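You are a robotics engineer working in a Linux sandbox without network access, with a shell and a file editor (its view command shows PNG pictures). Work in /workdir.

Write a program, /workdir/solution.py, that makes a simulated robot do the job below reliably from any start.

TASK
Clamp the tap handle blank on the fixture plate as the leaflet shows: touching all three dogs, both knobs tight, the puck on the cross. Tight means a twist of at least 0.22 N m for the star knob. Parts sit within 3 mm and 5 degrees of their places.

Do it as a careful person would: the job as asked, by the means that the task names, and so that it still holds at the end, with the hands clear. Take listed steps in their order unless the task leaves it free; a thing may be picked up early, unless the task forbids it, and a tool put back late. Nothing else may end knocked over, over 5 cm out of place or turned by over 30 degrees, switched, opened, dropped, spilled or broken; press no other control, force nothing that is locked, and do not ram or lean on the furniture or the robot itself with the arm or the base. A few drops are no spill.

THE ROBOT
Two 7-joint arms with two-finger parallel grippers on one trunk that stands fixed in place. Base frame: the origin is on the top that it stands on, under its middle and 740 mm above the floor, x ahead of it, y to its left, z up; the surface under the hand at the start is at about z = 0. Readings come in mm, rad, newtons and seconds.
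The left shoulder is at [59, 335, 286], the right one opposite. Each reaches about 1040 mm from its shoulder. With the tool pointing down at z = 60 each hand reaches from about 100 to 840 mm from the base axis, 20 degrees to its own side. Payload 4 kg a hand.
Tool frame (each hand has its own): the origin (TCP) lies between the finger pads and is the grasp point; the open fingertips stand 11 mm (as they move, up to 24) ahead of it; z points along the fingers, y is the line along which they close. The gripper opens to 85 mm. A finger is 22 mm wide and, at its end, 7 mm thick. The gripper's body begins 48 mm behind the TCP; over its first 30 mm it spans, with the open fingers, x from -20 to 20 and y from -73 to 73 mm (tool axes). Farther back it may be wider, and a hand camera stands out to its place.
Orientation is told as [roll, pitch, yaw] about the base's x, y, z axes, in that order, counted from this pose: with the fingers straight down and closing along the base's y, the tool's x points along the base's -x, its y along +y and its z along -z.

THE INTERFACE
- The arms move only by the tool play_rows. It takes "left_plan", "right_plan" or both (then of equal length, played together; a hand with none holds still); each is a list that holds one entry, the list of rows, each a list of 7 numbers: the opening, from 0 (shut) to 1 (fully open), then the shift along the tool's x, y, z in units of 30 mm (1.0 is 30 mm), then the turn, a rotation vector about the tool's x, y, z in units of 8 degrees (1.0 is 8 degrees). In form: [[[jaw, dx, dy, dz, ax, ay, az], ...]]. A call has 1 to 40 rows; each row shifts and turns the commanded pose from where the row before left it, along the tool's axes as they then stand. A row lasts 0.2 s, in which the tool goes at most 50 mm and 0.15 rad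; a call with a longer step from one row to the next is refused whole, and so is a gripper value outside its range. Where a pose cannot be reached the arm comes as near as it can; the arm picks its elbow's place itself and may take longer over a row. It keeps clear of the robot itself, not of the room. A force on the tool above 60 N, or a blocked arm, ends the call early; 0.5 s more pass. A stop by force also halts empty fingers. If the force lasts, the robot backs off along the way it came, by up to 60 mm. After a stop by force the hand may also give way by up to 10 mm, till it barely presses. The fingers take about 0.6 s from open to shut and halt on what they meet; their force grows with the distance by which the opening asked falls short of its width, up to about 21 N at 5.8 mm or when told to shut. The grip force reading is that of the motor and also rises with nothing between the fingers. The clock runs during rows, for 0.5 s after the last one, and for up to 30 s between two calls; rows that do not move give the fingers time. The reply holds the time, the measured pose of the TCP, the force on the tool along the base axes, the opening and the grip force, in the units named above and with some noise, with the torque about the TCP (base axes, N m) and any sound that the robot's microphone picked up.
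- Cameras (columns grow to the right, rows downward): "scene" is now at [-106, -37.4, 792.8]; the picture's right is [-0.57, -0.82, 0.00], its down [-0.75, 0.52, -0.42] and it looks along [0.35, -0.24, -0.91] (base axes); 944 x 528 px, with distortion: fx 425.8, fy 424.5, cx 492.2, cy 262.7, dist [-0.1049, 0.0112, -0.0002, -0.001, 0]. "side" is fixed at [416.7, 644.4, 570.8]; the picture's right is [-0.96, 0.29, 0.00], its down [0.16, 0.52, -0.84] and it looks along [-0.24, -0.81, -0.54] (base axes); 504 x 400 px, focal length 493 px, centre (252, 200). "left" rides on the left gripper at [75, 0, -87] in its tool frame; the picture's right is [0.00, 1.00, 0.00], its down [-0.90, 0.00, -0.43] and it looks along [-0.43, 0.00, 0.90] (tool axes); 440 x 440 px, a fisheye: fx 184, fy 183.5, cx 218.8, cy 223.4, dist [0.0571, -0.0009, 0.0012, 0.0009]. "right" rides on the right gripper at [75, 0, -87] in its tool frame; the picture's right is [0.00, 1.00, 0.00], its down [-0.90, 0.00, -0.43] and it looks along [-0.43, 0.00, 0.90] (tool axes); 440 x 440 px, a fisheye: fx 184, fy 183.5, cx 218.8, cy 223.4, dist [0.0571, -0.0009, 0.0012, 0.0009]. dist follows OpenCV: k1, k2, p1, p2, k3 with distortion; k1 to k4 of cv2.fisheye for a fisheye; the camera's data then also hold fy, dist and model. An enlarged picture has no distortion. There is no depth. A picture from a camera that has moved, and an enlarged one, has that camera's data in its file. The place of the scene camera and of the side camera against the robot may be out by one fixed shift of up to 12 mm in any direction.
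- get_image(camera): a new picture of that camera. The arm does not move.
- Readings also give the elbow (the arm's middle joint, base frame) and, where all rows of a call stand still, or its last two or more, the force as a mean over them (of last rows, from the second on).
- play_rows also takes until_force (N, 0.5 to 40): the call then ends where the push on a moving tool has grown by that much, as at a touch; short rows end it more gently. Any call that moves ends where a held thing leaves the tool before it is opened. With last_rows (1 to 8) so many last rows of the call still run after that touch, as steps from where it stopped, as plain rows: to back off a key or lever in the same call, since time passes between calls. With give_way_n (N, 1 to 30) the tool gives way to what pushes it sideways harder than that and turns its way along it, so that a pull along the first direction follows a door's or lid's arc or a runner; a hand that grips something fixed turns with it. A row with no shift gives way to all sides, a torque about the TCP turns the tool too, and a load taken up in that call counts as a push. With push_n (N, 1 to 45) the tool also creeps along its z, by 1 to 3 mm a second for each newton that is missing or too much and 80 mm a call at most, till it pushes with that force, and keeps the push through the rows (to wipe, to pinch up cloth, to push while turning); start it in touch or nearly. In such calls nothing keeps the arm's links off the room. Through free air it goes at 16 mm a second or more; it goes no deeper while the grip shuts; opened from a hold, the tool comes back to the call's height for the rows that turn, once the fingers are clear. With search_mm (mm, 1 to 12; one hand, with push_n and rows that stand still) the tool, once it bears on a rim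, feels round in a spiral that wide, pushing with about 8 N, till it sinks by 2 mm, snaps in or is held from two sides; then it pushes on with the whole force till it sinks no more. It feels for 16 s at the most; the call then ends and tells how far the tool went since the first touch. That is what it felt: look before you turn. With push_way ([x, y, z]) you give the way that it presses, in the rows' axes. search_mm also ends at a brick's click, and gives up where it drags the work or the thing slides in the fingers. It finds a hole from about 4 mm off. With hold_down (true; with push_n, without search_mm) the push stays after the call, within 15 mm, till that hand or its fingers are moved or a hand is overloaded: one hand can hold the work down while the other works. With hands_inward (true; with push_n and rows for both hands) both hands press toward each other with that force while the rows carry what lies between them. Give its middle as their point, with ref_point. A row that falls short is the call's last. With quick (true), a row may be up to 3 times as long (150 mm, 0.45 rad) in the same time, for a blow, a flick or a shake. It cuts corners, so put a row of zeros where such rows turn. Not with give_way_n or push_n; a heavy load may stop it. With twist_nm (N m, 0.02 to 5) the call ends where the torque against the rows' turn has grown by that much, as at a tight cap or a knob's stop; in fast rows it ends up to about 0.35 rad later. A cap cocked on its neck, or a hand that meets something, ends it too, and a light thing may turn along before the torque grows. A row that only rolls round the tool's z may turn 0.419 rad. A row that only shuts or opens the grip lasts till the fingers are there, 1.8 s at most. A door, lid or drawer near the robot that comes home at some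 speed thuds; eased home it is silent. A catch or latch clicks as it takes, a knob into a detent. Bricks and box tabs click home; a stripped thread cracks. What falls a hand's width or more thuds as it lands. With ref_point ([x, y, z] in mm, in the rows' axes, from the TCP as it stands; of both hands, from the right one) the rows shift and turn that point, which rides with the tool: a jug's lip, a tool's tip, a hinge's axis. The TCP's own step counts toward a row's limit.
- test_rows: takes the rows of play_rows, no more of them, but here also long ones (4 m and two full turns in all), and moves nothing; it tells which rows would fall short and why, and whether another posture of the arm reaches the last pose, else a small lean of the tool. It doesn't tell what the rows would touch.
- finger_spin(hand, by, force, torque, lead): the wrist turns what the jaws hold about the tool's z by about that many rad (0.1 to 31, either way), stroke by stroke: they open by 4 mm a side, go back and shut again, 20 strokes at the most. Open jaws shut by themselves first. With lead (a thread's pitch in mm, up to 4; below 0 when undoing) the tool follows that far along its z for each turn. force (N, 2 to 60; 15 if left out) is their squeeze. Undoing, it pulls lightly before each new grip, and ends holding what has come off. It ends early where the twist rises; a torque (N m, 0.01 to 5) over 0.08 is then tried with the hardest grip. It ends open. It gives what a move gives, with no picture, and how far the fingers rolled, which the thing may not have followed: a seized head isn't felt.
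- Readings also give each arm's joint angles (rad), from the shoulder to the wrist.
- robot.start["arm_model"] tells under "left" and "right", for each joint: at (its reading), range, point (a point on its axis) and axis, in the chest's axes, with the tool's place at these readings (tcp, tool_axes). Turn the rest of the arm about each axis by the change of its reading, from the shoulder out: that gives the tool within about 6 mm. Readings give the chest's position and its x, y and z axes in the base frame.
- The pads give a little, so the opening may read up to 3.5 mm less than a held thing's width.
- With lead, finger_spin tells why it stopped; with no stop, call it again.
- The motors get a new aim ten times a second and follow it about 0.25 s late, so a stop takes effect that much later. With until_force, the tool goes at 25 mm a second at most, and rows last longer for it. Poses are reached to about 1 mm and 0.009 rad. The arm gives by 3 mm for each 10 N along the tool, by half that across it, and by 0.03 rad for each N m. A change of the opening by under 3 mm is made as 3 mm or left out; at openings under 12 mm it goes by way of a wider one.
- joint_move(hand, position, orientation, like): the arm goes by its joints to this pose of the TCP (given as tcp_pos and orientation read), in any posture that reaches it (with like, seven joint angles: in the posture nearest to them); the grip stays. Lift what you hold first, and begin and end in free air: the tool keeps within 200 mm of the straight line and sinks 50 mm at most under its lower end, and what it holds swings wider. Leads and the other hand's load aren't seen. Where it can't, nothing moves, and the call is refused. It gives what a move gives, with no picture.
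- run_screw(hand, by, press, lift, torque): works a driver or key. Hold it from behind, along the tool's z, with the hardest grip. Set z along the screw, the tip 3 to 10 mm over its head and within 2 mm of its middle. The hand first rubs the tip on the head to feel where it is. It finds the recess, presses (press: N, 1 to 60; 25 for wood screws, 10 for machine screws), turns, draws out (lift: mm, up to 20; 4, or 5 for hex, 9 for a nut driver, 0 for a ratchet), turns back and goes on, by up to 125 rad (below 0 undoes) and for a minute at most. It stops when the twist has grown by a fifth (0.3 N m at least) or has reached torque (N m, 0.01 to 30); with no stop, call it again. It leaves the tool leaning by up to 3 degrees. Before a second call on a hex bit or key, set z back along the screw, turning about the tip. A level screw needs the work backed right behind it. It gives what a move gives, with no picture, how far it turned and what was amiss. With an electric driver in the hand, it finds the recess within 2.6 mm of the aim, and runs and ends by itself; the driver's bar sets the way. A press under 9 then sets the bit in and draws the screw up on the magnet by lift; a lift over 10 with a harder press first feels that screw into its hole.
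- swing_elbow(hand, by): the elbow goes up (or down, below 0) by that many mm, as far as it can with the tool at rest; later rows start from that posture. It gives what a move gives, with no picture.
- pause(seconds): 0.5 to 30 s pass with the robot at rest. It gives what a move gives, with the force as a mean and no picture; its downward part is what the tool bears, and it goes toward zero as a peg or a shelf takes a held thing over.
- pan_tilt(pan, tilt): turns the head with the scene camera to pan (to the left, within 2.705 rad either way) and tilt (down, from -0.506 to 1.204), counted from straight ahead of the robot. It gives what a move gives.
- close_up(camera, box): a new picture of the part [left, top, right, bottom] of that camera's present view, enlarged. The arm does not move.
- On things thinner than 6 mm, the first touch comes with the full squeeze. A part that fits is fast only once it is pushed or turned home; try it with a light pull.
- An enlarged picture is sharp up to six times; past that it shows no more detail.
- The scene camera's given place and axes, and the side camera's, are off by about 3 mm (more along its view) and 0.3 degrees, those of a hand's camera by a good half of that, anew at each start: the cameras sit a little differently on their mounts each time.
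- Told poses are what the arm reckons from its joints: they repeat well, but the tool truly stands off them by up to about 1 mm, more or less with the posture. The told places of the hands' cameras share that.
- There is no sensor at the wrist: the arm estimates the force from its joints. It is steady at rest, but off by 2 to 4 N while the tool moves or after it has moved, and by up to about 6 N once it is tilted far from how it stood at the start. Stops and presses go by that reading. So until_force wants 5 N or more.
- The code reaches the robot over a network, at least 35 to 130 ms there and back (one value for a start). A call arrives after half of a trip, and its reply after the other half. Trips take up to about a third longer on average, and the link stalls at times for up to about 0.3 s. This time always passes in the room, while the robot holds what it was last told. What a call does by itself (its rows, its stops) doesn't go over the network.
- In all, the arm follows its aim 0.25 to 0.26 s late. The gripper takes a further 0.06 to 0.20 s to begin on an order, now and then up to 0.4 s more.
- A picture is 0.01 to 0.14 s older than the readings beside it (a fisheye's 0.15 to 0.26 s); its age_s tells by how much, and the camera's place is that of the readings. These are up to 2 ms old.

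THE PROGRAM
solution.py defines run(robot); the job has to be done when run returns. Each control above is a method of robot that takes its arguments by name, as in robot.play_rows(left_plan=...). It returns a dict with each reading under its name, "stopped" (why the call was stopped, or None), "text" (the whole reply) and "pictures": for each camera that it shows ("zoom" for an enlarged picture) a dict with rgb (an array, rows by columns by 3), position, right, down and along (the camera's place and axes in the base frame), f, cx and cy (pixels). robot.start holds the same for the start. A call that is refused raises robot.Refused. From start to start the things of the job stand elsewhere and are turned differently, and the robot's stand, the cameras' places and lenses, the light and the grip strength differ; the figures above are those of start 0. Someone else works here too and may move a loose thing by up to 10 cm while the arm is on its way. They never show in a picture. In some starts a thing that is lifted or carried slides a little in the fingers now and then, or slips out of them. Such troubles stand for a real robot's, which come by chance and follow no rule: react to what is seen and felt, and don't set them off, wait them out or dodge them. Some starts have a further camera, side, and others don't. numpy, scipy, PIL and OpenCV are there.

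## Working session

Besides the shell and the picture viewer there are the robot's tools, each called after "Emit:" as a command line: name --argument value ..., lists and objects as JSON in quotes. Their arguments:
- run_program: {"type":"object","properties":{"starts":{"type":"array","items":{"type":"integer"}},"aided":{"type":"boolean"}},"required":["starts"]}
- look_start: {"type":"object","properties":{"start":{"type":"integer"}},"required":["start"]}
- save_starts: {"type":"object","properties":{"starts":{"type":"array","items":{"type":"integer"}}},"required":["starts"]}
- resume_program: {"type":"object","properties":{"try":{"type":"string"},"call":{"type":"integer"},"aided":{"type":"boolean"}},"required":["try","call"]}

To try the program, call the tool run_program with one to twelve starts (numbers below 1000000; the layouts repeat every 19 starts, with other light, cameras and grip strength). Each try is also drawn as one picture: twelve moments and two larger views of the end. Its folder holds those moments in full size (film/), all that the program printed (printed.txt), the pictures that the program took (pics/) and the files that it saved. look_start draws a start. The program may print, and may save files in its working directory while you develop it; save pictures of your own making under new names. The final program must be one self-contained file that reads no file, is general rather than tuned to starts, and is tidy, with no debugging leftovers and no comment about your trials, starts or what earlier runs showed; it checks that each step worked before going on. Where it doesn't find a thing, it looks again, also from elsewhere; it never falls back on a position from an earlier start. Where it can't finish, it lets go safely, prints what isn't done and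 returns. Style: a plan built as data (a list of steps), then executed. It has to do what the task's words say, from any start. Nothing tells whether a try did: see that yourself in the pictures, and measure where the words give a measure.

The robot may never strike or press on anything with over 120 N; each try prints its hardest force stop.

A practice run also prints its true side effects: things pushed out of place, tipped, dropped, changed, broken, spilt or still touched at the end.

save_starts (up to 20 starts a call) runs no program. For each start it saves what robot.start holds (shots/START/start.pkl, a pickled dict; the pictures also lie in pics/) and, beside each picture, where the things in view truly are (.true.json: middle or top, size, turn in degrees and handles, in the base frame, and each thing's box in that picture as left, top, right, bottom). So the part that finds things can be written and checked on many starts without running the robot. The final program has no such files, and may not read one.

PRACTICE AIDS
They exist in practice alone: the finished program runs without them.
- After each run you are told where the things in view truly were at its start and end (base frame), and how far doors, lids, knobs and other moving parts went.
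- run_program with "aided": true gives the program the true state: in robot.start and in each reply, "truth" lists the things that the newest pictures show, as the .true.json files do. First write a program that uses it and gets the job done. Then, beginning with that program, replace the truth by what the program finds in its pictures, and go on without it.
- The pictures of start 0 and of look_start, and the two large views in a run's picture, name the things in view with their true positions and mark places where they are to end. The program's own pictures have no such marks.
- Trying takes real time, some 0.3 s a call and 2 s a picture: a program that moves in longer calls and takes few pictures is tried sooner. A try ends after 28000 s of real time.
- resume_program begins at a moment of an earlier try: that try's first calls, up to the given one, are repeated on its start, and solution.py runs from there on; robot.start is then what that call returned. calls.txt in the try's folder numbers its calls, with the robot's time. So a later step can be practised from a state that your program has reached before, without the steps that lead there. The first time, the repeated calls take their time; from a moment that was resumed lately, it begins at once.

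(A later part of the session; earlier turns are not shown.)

```bash
cd /workdir && ls -la . src dev && wc -l src/* && cat src/p1_geometry.py src/p2_shapes.py
```

```text
.:
total 60
drwxr-xr-x  8 agent agent  4096 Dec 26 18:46 .
drwxr-xr-x 22 root  root   4096 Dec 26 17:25 ..
drwxr-xr-x  3 agent agent  4096 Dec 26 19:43 dev
drwxr-xr-x  2 agent agent  4096 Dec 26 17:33 pics
drwxr-xr-x 38 agent agent  4096 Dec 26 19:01 runs
drwxr-xr-x 22 agent agent  4096 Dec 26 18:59 shots
-rw-r--r--  1 agent agent 27534 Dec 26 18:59 solution.py
drwxr-xr-x  2 agent agent  4096 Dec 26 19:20 src
drwxr-xr-x  3 agent agent  4096 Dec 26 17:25 start0

dev:
total 232
drwxr-xr-x 3 agent agent  4096 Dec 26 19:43 .
drwxr-xr-x 8 agent agent  4096 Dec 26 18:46 ..
drwxr-xr-x 2 agent agent  4096 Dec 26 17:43 __pycache__
-rw-r--r-- 1 agent agent  5129 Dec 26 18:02 base.py
-rwxr-xr-x 1 agent agent    58 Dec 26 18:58 build.sh
-rw-r--r-- 1 agent agent  3775 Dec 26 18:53 c1.py
-rw-r--r-- 1 agent agent 12996 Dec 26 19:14 calib.pkl
-rw-r--r-- 1 agent agent   189 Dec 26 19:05 data.py
-rw-r--r-- 1 agent agent  1400 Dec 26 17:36 e1.py
-rw-r--r-- 1 agent agent   657 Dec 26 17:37 e2.py
-rw-r--r-- 1 agent agent  1549 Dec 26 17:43 e3.py
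-rw-r--r-- 1 agent agent  1568 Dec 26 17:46 e4.py
-rw-r--r-- 1 agent agent  2242 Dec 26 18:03 e5.py
-rw-r--r-- 1 agent agent  1545 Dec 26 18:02 e6.py
-rw-r--r-- 1 agent agent  1118 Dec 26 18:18 e7.py
-rw-r--r-- 1 agent agent  1789 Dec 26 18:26 e8.py
-rw-r--r-- 1 agent agent  2951 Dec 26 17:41 kin0.py
-rw-r--r-- 1 agent agent   745 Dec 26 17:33 mont.py
-rw-r--r-- 1 agent agent   921 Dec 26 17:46 ov.py
-rw-r--r-- 1 agent agent 34352 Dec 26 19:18 small.pkl
-rw-r--r-- 1 agent agent 47032 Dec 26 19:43 sol.py
-rw-r--r-- 1 agent agent   720 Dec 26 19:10 t1.py
-rw-r--r-- 1 agent agent  1142 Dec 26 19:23 t10.py
-rw-r--r-- 1 agent agent  2176 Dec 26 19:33 t11.py
-rw-r--r-- 1 agent agent  1702 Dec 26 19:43 t12.py
-rw-r--r-- 1 agent agent  1057 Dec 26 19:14 t2.py
-rw-r--r-- 1 agent agent  1256 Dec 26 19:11 t3.py
-rw-r--r-- 1 agent agent   456 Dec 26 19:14 t4.py
-rw-r--r-- 1 agent agent  1418 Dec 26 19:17 t5.py
-rw-r--r-- 1 agent agent  1816 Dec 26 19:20 t6.py
-rw-r--r-- 1 agent agent  1031 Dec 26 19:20 t7.py
-rw-r--r-- 1 agent agent   658 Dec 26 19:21 t8.py
-rw-r--r-- 1 agent agent  1224 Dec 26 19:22 t9.py
-rw-r--r-- 1 agent agent  1091 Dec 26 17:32 truth.py
-rw-r--r-- 1 agent agent  3205 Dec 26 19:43 vt.py

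src:
total 64
drwxr-xr-x 2 agent agent  4096 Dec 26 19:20 .
drwxr-xr-x 8 agent agent  4096 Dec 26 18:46 ..
-rw-r--r-- 1 agent agent  2651 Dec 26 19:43 p1_geometry.py
-rw-r--r-- 1 agent agent  9691 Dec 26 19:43 p2_shapes.py
-rw-r--r-- 1 agent agent  9680 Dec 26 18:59 p3_arm.py
-rw-r--r-- 1 agent agent  2294 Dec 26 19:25 p4_camera.py
-rw-r--r-- 1 agent agent 19975 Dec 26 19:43 p5_vision.py
-rw-r--r-- 1 agent agent  2741 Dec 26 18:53 p7_cell.py
   94 src/p1_geometry.py
  210 src/p2_shapes.py
  185 src/p3_arm.py
   43 src/p4_camera.py
  375 src/p5_vision.py
   50 src/p7_cell.py
  957 total
"""Clamp the tap handle blank on the fixture plate, in the order that the leaflet gives.

Poses are 4x4 matrices in the base frame. Lengths are in mm; angles are in degrees, joint angles in rad.
"""
import copy
import functools
from collections import Counter
from dataclasses import dataclass

import cv2
import numpy as np
from scipy.spatial.transform import Rotation


class Trouble(Exception):
    """A move or a step did not turn out as meant."""


# ---------------------------------------------------------------- geometry

X, Y, Z = np.eye(3)
DOWN = np.diag([-1.0, 1.0, -1.0, 1.0])  # a tool with its fingers straight down


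def norm(vectors):
    return np.linalg.norm(vectors, axis=-1)


def unit(vectors):
    return vectors / np.maximum(norm(vectors), 1e-9)[..., None]


def frame(axes, origin):
    pose = np.zeros(np.broadcast_shapes(np.shape(axes)[:-2], np.shape(origin)[:-1]) + (4, 4))
    pose[..., :3, :3], pose[..., :3, 3], pose[..., 3, 3] = axes, origin, 1
    return pose


def shift(x=0.0, y=0.0, z=0.0):
    return frame(np.eye(3), np.stack(np.broadcast_arrays(x, y, z), -1))


def spin(vectors):
    """The rotation matrices of rotation vectors (rad)."""
    vectors = np.asarray(vectors, float)
    return Rotation.from_rotvec(vectors.reshape(-1, 3)).as_matrix().reshape(vectors.shape + (3,))


def turn(axis, degrees):
    return frame(spin(np.radians(degrees)[..., None] * axis), np.zeros(3))


def inverse(pose):
    back = np.swapaxes(pose[..., :3, :3], -1, -2)
    return frame(back, -(back @ pose[..., :3, 3:])[..., 0])


def carry(pose, points):
    """Points (n, 3), given in the frame of each pose, in the frame that the poses are given in."""
    return points @ np.swapaxes(pose[..., :3, :3], -1, -2) + pose[..., None, :3, 3]


def origin(pose):
    return pose[..., :3, 3]


def rotation_between(a, b):
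    """The rotation vector (rad, base axes) that turns pose a into pose b."""
    matrix = b[..., :3, :3] @ np.swapaxes(a[..., :3, :3], -1, -2)
    return Rotation.from_matrix(matrix.reshape(-1, 3, 3)).as_rotvec().reshape(matrix.shape[:-1])


def apart(a, b):
    """How far two poses are apart, in mm and in degrees."""
    return norm(origin(a) - origin(b)), np.degrees(norm(rotation_between(a, b)))


def angle(a, b):
    return np.degrees(np.arccos(np.clip((unit(a) * unit(b)).sum(-1), -1, 1)))


def tilt(pose):
    return angle(pose[..., :3, 2], Z)


def heading(pose):
    return np.degrees(np.arctan2(pose[..., 1, 0], pose[..., 0, 0]))


def grid(*values):
    """All combinations of the values, as one flat array for each."""
    return [axis.ravel() for axis in np.meshgrid(*values, indexing='ij')]


# ---------------------------------------------------------------- the things of the job

@dataclass(frozen=True)
class Solid:
    """An upright prism: a box or, if round, a cylinder, which may have lobes. A box may slope down to its nose."""
    x: float
    y: float
    half_x: float
    half_y: float
    low: float
    high: float
    round: bool = False
    colour: str = ''
    lobe_depth: float = 0.0
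    bevel: float = 0.0
    nose: tuple = (0.0, 0.0)  # length and drop of the slope


def box(length, width, low, high, x=0.0, y=0.0, **looks):
    return Solid(x, y, length / 2, width / 2, low, high, **looks)


def rod(diameter, low, high, x=0.0, y=0.0, **looks):
    return Solid(x, y, diameter / 2, diameter / 2, low, high, True, **looks)


def circle(diameter, x, y, z, lobe_depth=0.0):
    around = np.linspace(0, 2 * np.pi, 49)
    radius = diameter / 2 - lobe_depth * np.sin(3 * around) ** 2
    return np.c_[x + radius * np.cos(around), y + radius * np.sin(around), np.full(49, z)]


PLATE_TOP = 18.0
STUDS = [(-90, -20), (90, -20)]
HOLES = [(u, v) for u in range(-135, 136, 45) for v in (-65, -20, 25, 70) if (u, v) not in STUDS]
FIXTURES = ('plate', 'board', 'leaflet')
PARTS = {'blank': 1, 'strip': 1, 'bar': 2, 'puck': 1, 'dog': 3, 'knob': 2, 'post': 2}  # how many there are of each
SYMMETRY = {'blank': 180, 'strip': 180, 'bar': 360, 'puck': 15, 'dog': 15, 'knob': 60, 'post': 15}

SOLIDS = {
    'plate': [box(320, 180, 0, PLATE_TOP)] + [rod(8, PLATE_TOP, 70, *stud) for stud in STUDS],
    'board': [box(230, 200, 0, 12, colour='plywood'), box(40, 170, 12, 28, -80, 0), box(40, 110, 12, 28, -10, 30),
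              rod(7, 12, 22, 70, -28), rod(7, 12, 22, 70, 52)],
    'leaflet': [box(308, 420, -2, 0, 154)],
    'dog': [rod(16, 0, 22, colour='brass', bevel=0.3), rod(9.5, -13.5, 0, colour='brass')],
    'post': [rod(22, 0, 32, colour='grey', bevel=0.2), rod(9.5, -13.5, 0, colour='grey')],
    'knob': [rod(41.8, 11.5, 23, colour='grey', lobe_depth=5, bevel=0.5), rod(18, 0, 11.5)],
    'puck': [rod(30, 0, 12, colour='blue', bevel=0.2), rod(24.7, 12, 16)],
    'strip': [box(250, 55, 0, 8, colour='fibreboard')],
    'blank': [box(250, 55, 0, 24, colour='walnut')],
    'bar': [box(103, 24, 0, 12, -4.5, colour='red', nose=(17, 9))],
    'column': [rod(112, 0, 345)],
    'mast': [rod(110, 0, 55), box(170, 76, 50, 120, -15), rod(130, 110, 900, -55)],
    'link': [rod(112, -56, 56)],
}
MARKS = {  # lines that show on a thing's upper side
    'plate': [circle(10, *hole, PLATE_TOP) for hole in HOLES],
    'board': [circle(10.5, *hole, 28) for hole in ((-80, -60), (-80, 0), (-80, 60), (-10, 0), (-10, 60))],
    'blank': [circle(diameter, 0, 0, 24) for diameter in (37.7, 41.9)],
    'bar': [circle(9.6, 0, 0, 12), np.array([[30, -12, 12], [30, 12, 12]])],
}
EXTENT = {kind: max(np.hypot(abs(s.x) + s.half_x, abs(s.y) + s.half_y) for s in solids) + 20
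          for kind, solids in SOLIDS.items()}


def is_round(kind):
    return SOLIDS[kind][0].round


def attitudes(tilts, step=360, spins=(0,)):
    """Ways to stand or lie: spun about the own axis, then tilted toward azimuths a step apart."""
    tilts, azimuths, spins = grid(tilts, np.arange(0, 360, step), spins)
    return (turn(Z, azimuths) @ turn(Y, tilts) @ turn(Z, spins))[(tilts % 180 > 0) | (azimuths == 0)]


@dataclass(eq=False)
class Thing:
    kind: str
    pose: np.ndarray

    @property
    def centre(self):
        solid = SOLIDS[self.kind][0]
        return (self.pose @ [solid.x, solid.y, (solid.low + solid.high) / 2, 1])[:3]

    def turn_by(self, vector):
        """Turns the thing about its centre by a rotation vector (rad)."""
        self.pose = frame(spin(vector), self.centre) @ shift(*-self.centre) @ self.pose


def solid_distance(solid, points):
    """The signed distance from a solid of points given in its thing's frame."""
    def outside(a, b):
        return np.sqrt(np.maximum(a, 0) ** 2 + np.maximum(b, 0) ** 2) + np.minimum(np.maximum(a, b), 0)

    x, y, z = points[..., 0] - solid.x, points[..., 1] - solid.y, points[..., 2]
    if solid.round:
        side = np.sqrt(x * x + y * y) - solid.half_x
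        if solid.lobe_depth:
            side += solid.lobe_depth * np.sin(3 * np.arctan2(y, x)) ** 2
    else:
        side = outside(np.abs(x) - solid.half_x, np.abs(y) - solid.half_y)
    nose, drop = solid.nose
    top = solid.high - drop * np.clip((x - solid.half_x) / nose + 1, 0, 1) if nose else solid.high
    return outside(side, np.maximum(solid.low - z, z - top))


@functools.cache
def rims_of(solid):
    """The closed upper and lower outline of a solid."""
    if solid.round:
        return (circle(2 * (solid.half_x - solid.bevel), solid.x, solid.y, solid.high - solid.bevel / 2, solid.lobe_depth),
                circle(2 * solid.half_x, solid.x, solid.y, solid.low, solid.lobe_depth))
    x, y, (nose, drop) = solid.half_x, solid.half_y, solid.nose
    side = [(-x, y, 0), (x - nose, y, 0), (x, y, -drop)] if nose else [(-x, y, 0), (x, y, 0)]
    upper = np.array([*(np.array(side) * [1, -1, 1]), *side[::-1], (-x, -y, 0)]) + [solid.x, solid.y, solid.high]
    return upper, upper * [1, 1, 0] + solid.low * Z


@functools.cache
def balls_of(kind):
    """Balls (x, y, z, radius) that fill a thing."""
    balls = []
    for solid in SOLIDS[kind]:
        half = np.array([solid.half_x, solid.half_y, (solid.high - solid.low) / 2])
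        radius = min(half.min(), 8)
        spans = [np.linspace(radius - h, h - radius, int(np.ceil((h - radius) / 7)) + 1) for h in half]
        points = np.stack(grid(*spans), -1)
        if solid.round:
            points[:, :2] = unit(points[:, :2]) * np.abs(points[:, :2]).max(1, keepdims=True)
        balls += [[*point, radius] for point in points + [solid.x, solid.y, (solid.high + solid.low) / 2]]
    return np.array(balls)


def fingertip(opening):
    """How far the fingertips stand ahead of the TCP."""
    return np.sqrt(57.1 ** 2 - (opening / 2 - 5) ** 2) - 32.9


def gripper_balls(opening):
    """Balls (x, y, z, radius) that fill the gripper, in the tool frame; the first eight are the fingertips' corners."""
    tip, half = fingertip(opening), opening / 2
    knuckle, link = np.array([half + 14, tip - 53]), np.array([30 + opening / 4.2, -88])
    finger = [(x, half + y, tip, 0) for x in (-11, 11) for y in (0, 7)]
    finger += [(x, half + 3.5, tip - z, 3.5) for x in (-7.5, 0, 7.5) for z in (3.5, 9, 15, 22, 29, 36)]
    finger += [(x, half + 7, tip - z, 6.5) for x in (-4.5, 4.5) for z in (13, 22, 31)]
    finger += [(0, half + 10, tip - 41, 11)]
    finger += [(0, *(knuckle + share * (link - knuckle)), 14 + 4 * share) for share in (0, 0.33, 0.67, 1)]
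    balls = [(x, side * y, z, radius) for x, y, z, radius in finger for side in (1, -1)]
    balls += [(0, y, z, 21) for y in (-20, 0, 20) for z in (-68, -88)]
    balls += [(0, 0, -118, 40), (0, 0, -145, 40), (-38, 0, -98, 20), (-38, 0, -114, 20), (52, 0, -105, 18),
              (83, 0, -100, 24)]
    balls += [(57, y, -155, 27) for y in (-28, 0, 28)] + [(0, 0, z, 46) for z in (-185, -225, -265, -310)]
    return np.array(balls, float)


def lowest(poses, balls):
    """The height of the lowest point of balls that ride with the poses."""
    heights = (poses[..., 2, :3] @ ball[:3] - ball[3] for ball in balls)
    return functools.reduce(np.minimum, heights) + poses[..., 2, 3]


class World:
    """What is known to stand on the table. Beyond the area of the job the hands keep high."""

    def __init__(self, things=()):
        self.things = list(things)
        self.area = None

    def all(self, kind):
        return [thing for thing in self.things if thing.kind == kind]

    def add(self, thing):
        self.things.append(thing)
        if thing.kind != 'leaflet':
            places = carry(thing.pose, np.vstack(rims_of(SOLIDS[thing.kind][0])))[:, :2]
            corners = np.vstack([places - 100, places + 100, *(() if self.area is None else self.area)])
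            self.area = corners.min(0), corners.max(0)

    def distance_to_limits(self, points, floor):
        """The distance of points from a floor over the table and from the limits that the hands keep within."""
        x, y, z = np.moveaxis(points, -1, 0)
        if self.area is None:
            above = z - 270
        else:
            inside = np.minimum(points[..., :2] - self.area[0], self.area[1] - points[..., :2]).min(-1)
            above = np.minimum(z - floor, np.maximum(inside, z - 170))
        return np.minimum(above, np.minimum(640 - x, 830 - np.abs(y)))

    def distance_to_things(self, points, others=(), ignore=()):
        """The distance of points from the nearest thing, up to 70 mm."""
        flat = points.reshape(-1, 3)
        nearest = np.full(len(flat), 70.0)
        bounds = flat[:, :2].min(0), flat[:, :2].max(0)
        for thing in [*self.things, *others]:
            place = origin(thing.pose)[:2]
            if thing in ignore or norm(place - np.clip(place, *bounds)) > EXTENT[thing.kind] + 70:
                continue
            local = carry(inverse(thing.pose), flat)
            for solid in SOLIDS[thing.kind]:
                near = np.flatnonzero((np.abs(local[:, 0] - solid.x) < solid.half_x + 70)
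                                      & (np.abs(local[:, 1] - solid.y) < solid.half_y + 70)
                                      & (local[:, 2] < solid.high + 70))
                nearest[near] = np.minimum(nearest[near], solid_distance(solid, local[near]))
        return nearest.reshape(points.shape[:-1])

    def distance(self, points, others=(), ignore=(), floor=0.0):
        return np.minimum(self.distance_to_limits(points, floor), self.distance_to_things(points, others, ignore))
```

```bash
cd /workdir && cat src/p3_arm.py src/p4_camera.py
```

```text
# ---------------------------------------------------------------- the arms

FULL_OPENING = 85.0


class Arm:
    """One arm: its kinematics, its free paths and its moves."""

    def __init__(self, cell, side, start):
        self.cell, self.side = cell, side
        self.opening = min(FULL_OPENING, start[side + '_width'])
        self.held, self.hold = None, None  # the thing in the fingers and its pose in the tool frame
        model = start['arm_model'][side]
        chest = frame(np.transpose(start['chest axes']), start['chest position'])
        self.at, self.limits = np.array(model['at']), np.array(model['range'])
        self.points = carry(chest, np.array(model['point']))
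        self.axes = unit(np.array(model['axis']) @ chest[:3, :3].T)
        self.model_tool = chest @ frame(np.transpose(model['tool_axes']), model['tcp'])
        self.twists = np.zeros((7, 4, 4))
        self.twists[:, :3, :3] = np.cross(np.eye(3), self.axes[:, None])
        self.twists[:, :3, 3] = np.cross(self.points, self.axes)
        self.upright, points, axes = self.forward(np.zeros(7))
        self.signs = np.sign([axis[1 if joint % 2 else 2] for joint, axis in enumerate(axes)])
        self.shoulder = np.array([*points[0, :2], points[1, 2]])
        self.lengths = np.diff([*points[1::2, 2], self.upright[2, 3]])
        outward = np.sign(self.shoulder[1])
        self.rest = shift(*(self.shoulder + [170, 295 * outward, 50])) @ turn(Z, 180 + 60 * outward) @ DOWN

    # readings

    def reading(self, name):
        return np.array(self.cell.reply[f'{self.side}_{name}'], float)

    @property
    def pose(self):
        axes = Rotation.from_euler('xyz', self.reading('orientation')).as_matrix()
        return frame(axes, self.reading('tcp_pos')) @ DOWN

    @property
    def joints(self):
        return self.reading('joint angles')

    @property
    def width(self):
        return float(self.reading('width'))

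    # kinematics

    def forward(self, joints):
        """The tool's pose and a point and the axis of each joint."""
        change = (joints - self.at)[..., None, None]
        links = np.eye(4) + np.sin(change) * self.twists + (1 - np.cos(change)) * (self.twists @ self.twists)
        for joint in range(1, 7):
            links[..., joint, :, :] = links[..., joint - 1, :, :] @ links[..., joint, :, :]
        points = carry(links, self.points[:, None])[..., 0, :]
        return links[..., 6, :, :] @ self.model_tool, points, (links[..., :3, :3] @ self.axes[..., None])[..., 0]

    def posture(self, poses):
        """Rough joint angles for tool poses with the elbow up, and how far (rad) they keep from all limits."""
        upper, fore, hand = self.lengths
        x, y, z = np.moveaxis(origin(poses) - hand * poses[..., :3, 2] - self.shoulder, -1, 0)
        span = np.sqrt(x * x + y * y + z * z)
        bend = np.arccos(np.clip((span ** 2 - upper ** 2 - fore ** 2) / (2 * upper * fore), -1, 1))
        swing = np.arctan2(y, x)
        lift = np.arctan2(np.hypot(x, y), z) - np.arctan2(fore * np.sin(bend), upper + fore * np.cos(bend))
        forearm = spin(swing[..., None] * Z) @ spin((lift + bend)[..., None] * Y)
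        wrist = np.swapaxes(forearm, -1, -2) @ poses[..., :3, :3] @ self.upright[:3, :3].T
        joints = self.signs * np.stack([swing, lift, 0 * swing, bend, np.arctan2(wrist[..., 1, 2], wrist[..., 0, 2]),
                                        np.arccos(np.clip(wrist[..., 2, 2], -1, 1)),
                                        np.arctan2(wrist[..., 2, 1], -wrist[..., 2, 0])], -1)
        room = np.minimum(joints - self.limits[:, 0], self.limits[:, 1] - joints)
        room -= [0.9, 0, 0, 0, 1.3, 0, 0.25]
        return joints, np.minimum(room.min(-1), np.minimum(bend - 0.35, np.abs(joints[..., 5]) - 0.25))

    def solve(self, pose, joints):
        """The joint angles for a tool pose, near the given ones."""
        for _ in range(6):
            tool, points, axes = self.forward(joints)
            miss = np.r_[(origin(pose) - origin(tool)) / 300, rotation_between(tool, pose)]
            jacobian = np.hstack([np.cross(axes, origin(tool) - points) / 300, axes])
            joints = joints + jacobian @ np.linalg.solve(jacobian.T @ jacobian + 1e-3 * np.eye(6), miss)
        return joints

    def effort(self, poses, since=None):
        """A cost of going to tool poses: about the seconds it takes, more near joint limits, infinite beyond."""
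        joints, room = self.posture(poses)
        seconds = np.abs(joints - (self.joints if since is None else since)).max(-1) / 0.6
        return np.where(room > 0.04, seconds + 25 * np.maximum(0, 0.3 - room), np.inf)

    # free paths

    def link_points(self, joints):
        shoulder, elbow, wrist = np.moveaxis(self.forward(joints)[1][..., 1::2, None, :], -3, 0)
        share = np.linspace(0.2, 1, 5)[:, None]
        return np.concatenate([shoulder + share * (elbow - shoulder), elbow + share * (wrist - elbow)], -2)

    def as_obstacles(self):
        points = [*self.link_points(self.joints), *carry(self.pose, np.outer([-30, -110, -200], Z))]
        return [Thing('link', shift(*point)) for point in points]

    def balls(self, opening=None):
        """The balls of the gripper and of what it holds."""
        if self.held is None:
            return gripper_balls(self.opening if opening is None else opening)
        load = balls_of(self.held.kind)
        return np.vstack([gripper_balls(self.width), np.c_[carry(self.hold, load[:, :3]), load[:, 3]]])

    def clearance(self, poses, balls, ignore=()):
        distance = self.cell.world.distance(carry(poses, balls[:, :3]), self.cell.body(self), [self.held, *ignore])
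        return (distance - balls[:, 3]).min(-1)

    def route(self, goal):
        """Tool poses along a free way to the goal, or None."""
        start, balls = self.pose, self.balls()
        ends = self.clearance(np.array([start, goal]), balls)
        first, last = self.joints, self.solve(goal, self.posture(goal)[0])
        middle = self.posture(shift(*(self.shoulder + [300, -0.45 * self.shoulder[1], 20])) @ turn(Z, 180) @ DOWN)[0]
        raised = [[self.solve(shift(z=rise) @ start, first), self.solve(shift(z=rise) @ goal, last)]
                  for rise in (40, 90, 160)]
        for vias in [[], raised[0][:1], raised[0][1:], *raised, [middle], [raised[1][0], middle, raised[1][1]]]:
            stops = [first, *vias, last]
            joints = np.vstack([np.linspace(a, b, int(np.abs(a - b).max() / 0.04) + 2)
                                for a, b in zip(stops, stops[1:])])
            if np.abs(np.clip(joints, *self.limits.T) - joints).max() > 0.02:
                continue
            poses = self.forward(joints)[0]
            share = np.linspace(0, 1, len(poses))[:, None]
            poses[:, :3, 3] += (1 - share) * origin(start - poses[0]) + share * origin(goal - poses[-1])
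            wanted = np.minimum(15, np.minimum(ends[0] - 1.5 + 0.1 * apart(poses, start)[0],
                                               ends[1] - 1.5 + 0.1 * apart(poses, goal)[0]))
            links = self.cell.world.distance(self.link_points(joints), self.cell.body(self, own=False), [self.held])
            if (self.clearance(poses, balls) >= wanted).all() and links.min() > 50:
                return [*poses[1:-1], goal]
        return None

    # moves

    def rows(self, poses, step=40.0, twist=7.5):
        """Rows that lead from the present pose along the poses, each of at most `step` mm and `twist` degrees."""
        path = np.array([self.pose, *poses])
        length, swing = apart(path[:-1], path[1:])
        marks = np.r_[0, np.cumsum(np.maximum(np.maximum(length / step, swing / twist), 1e-6))]
        rows, last = [], path[0]
        for mark in np.linspace(0, marks[-1], int(np.ceil(marks[-1])) + 1)[1:]:
            leg = min(np.searchsorted(marks, mark), len(poses))
            a, b, share = path[leg - 1], path[leg], (mark - marks[leg - 1]) / (marks[leg] - marks[leg - 1])
            pose = frame(spin(share * rotation_between(a, b)) @ a[:3, :3], origin(a + share * (b - a)))
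            change = inverse(last) @ pose
            rows.append(self.row(origin(change), np.degrees(rotation_between(np.eye(4), change))))
            last = pose
        return rows

    def row(self, move=(0, 0, 0), degrees=(0, 0, 0)):
        return [self.opening / FULL_OPENING, *(float(mm) / 30 for mm in move), *(float(d) / 8 for d in degrees)]

    def play(self, rows, **options):
        """Plays rows; tells why they were stopped, or None."""
        for first in range(0, len(rows), 40):
            self.cell.call('play_rows', **{self.side + '_plan': [rows[first:first + 40]]}, **options)
            if self.cell.reply['stopped']:
                break
        return self.cell.reply['stopped']

    def go(self, *poses, step=40.0):
        """Moves through free air and checks that the hand has arrived."""
        stopped = self.play(self.rows(poses, step) + [self.row()])
        distance, degrees = apart(self.pose, poses[-1])
        if stopped or distance > 5 or degrees > 2:
            raise Trouble(f'the {self.side} hand did not arrive ({stopped or "it fell short"})')

    def can_reach(self, poses):
        reply = self.cell.robot.test_rows(**{self.side + '_plan': [self.rows(poses, 120, 25)[:40]]})
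        return 'would fall short' not in reply['text']

    def travel(self, goal):
        path = self.route(goal)
        if path is None:
            raise Trouble(f'no free way for the {self.side} hand')
        self.go(*path)

    def set_opening(self, opening):
        self.opening = float(np.clip(opening, 0, FULL_OPENING))
        self.play([self.row()])


# ---------------------------------------------------------------- cameras

def picture_pose(picture):
    return frame(np.column_stack([picture['right'], picture['down'], picture['along']]), picture['position'])


class Camera:
    """The scene camera or a hand's camera, with the correction found for its mount."""

    def __init__(self, cell, name, picture, arm=None):
        self.cell, self.name, self.lens, self.arm = cell, name, picture, arm
        self.mount = inverse(arm.pose) @ picture_pose(picture) if arm else picture_pose(picture)
        self.correction = np.eye(4)
        self.stiffness = 0.3 / np.repeat([2.0, 0.003] if arm else [8.0, 0.005], 3) ** 2  # against shifts and turns
        logs = np.log(picture['rgb'].reshape(-1, 3) + 8.0)
        self.cast = np.median(logs - logs[:, 1:2], 0)  # the tint of the light

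    @property
    def pose(self):
        return self.arm.pose @ self.mount if self.arm else self.mount

    def pixels(self, points):
        """Where points, given in the camera's frame, lie in its plain picture."""
        sideways = np.maximum(norm(points[:, :2]), 1e-9)
        off_axis = np.arctan2(sideways, points[:, 2])
        if self.lens.get('model') != 'fisheye':
            off_axis = np.tan(np.minimum(off_axis, 1.0))
        k1, k2 = self.lens.get('dist', (0, 0))[:2]
        radius = self.lens['f'] * off_axis * (1 + k1 * off_axis ** 2 + k2 * off_axis ** 4)
        return [self.lens['cx'], self.lens['cy']] + points[:, :2] * (radius / sideways)[:, None]

    def look(self, point, half_width):
        """An enlarged picture of what lies within half_width (mm) to either side of the point."""
        size = np.array(self.lens['rgb'].shape[1::-1])
        local = carry(inverse(self.pose), np.array([point], float))[0]
        half = half_width * norm(local) / local[2] * np.array([1, size[1] / size[0], 0])
        corners = self.pixels(local + half * [[-1, -1, 0], [1, -1, 0], [-1, 1, 0], [1, 1, 0]])
        low = np.clip([corners[::2, 0].max(), corners[:2, 1].max()], 0, size - 20)
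        high = np.clip([corners[1::2, 0].min(), corners[2:, 1].min()], low + 20, size)
        reply = self.cell.robot.close_up(camera=self.name, box=[int(round(edge)) for edge in (*low, *high)])
        return View(self, reply['pictures']['zoom'])
```

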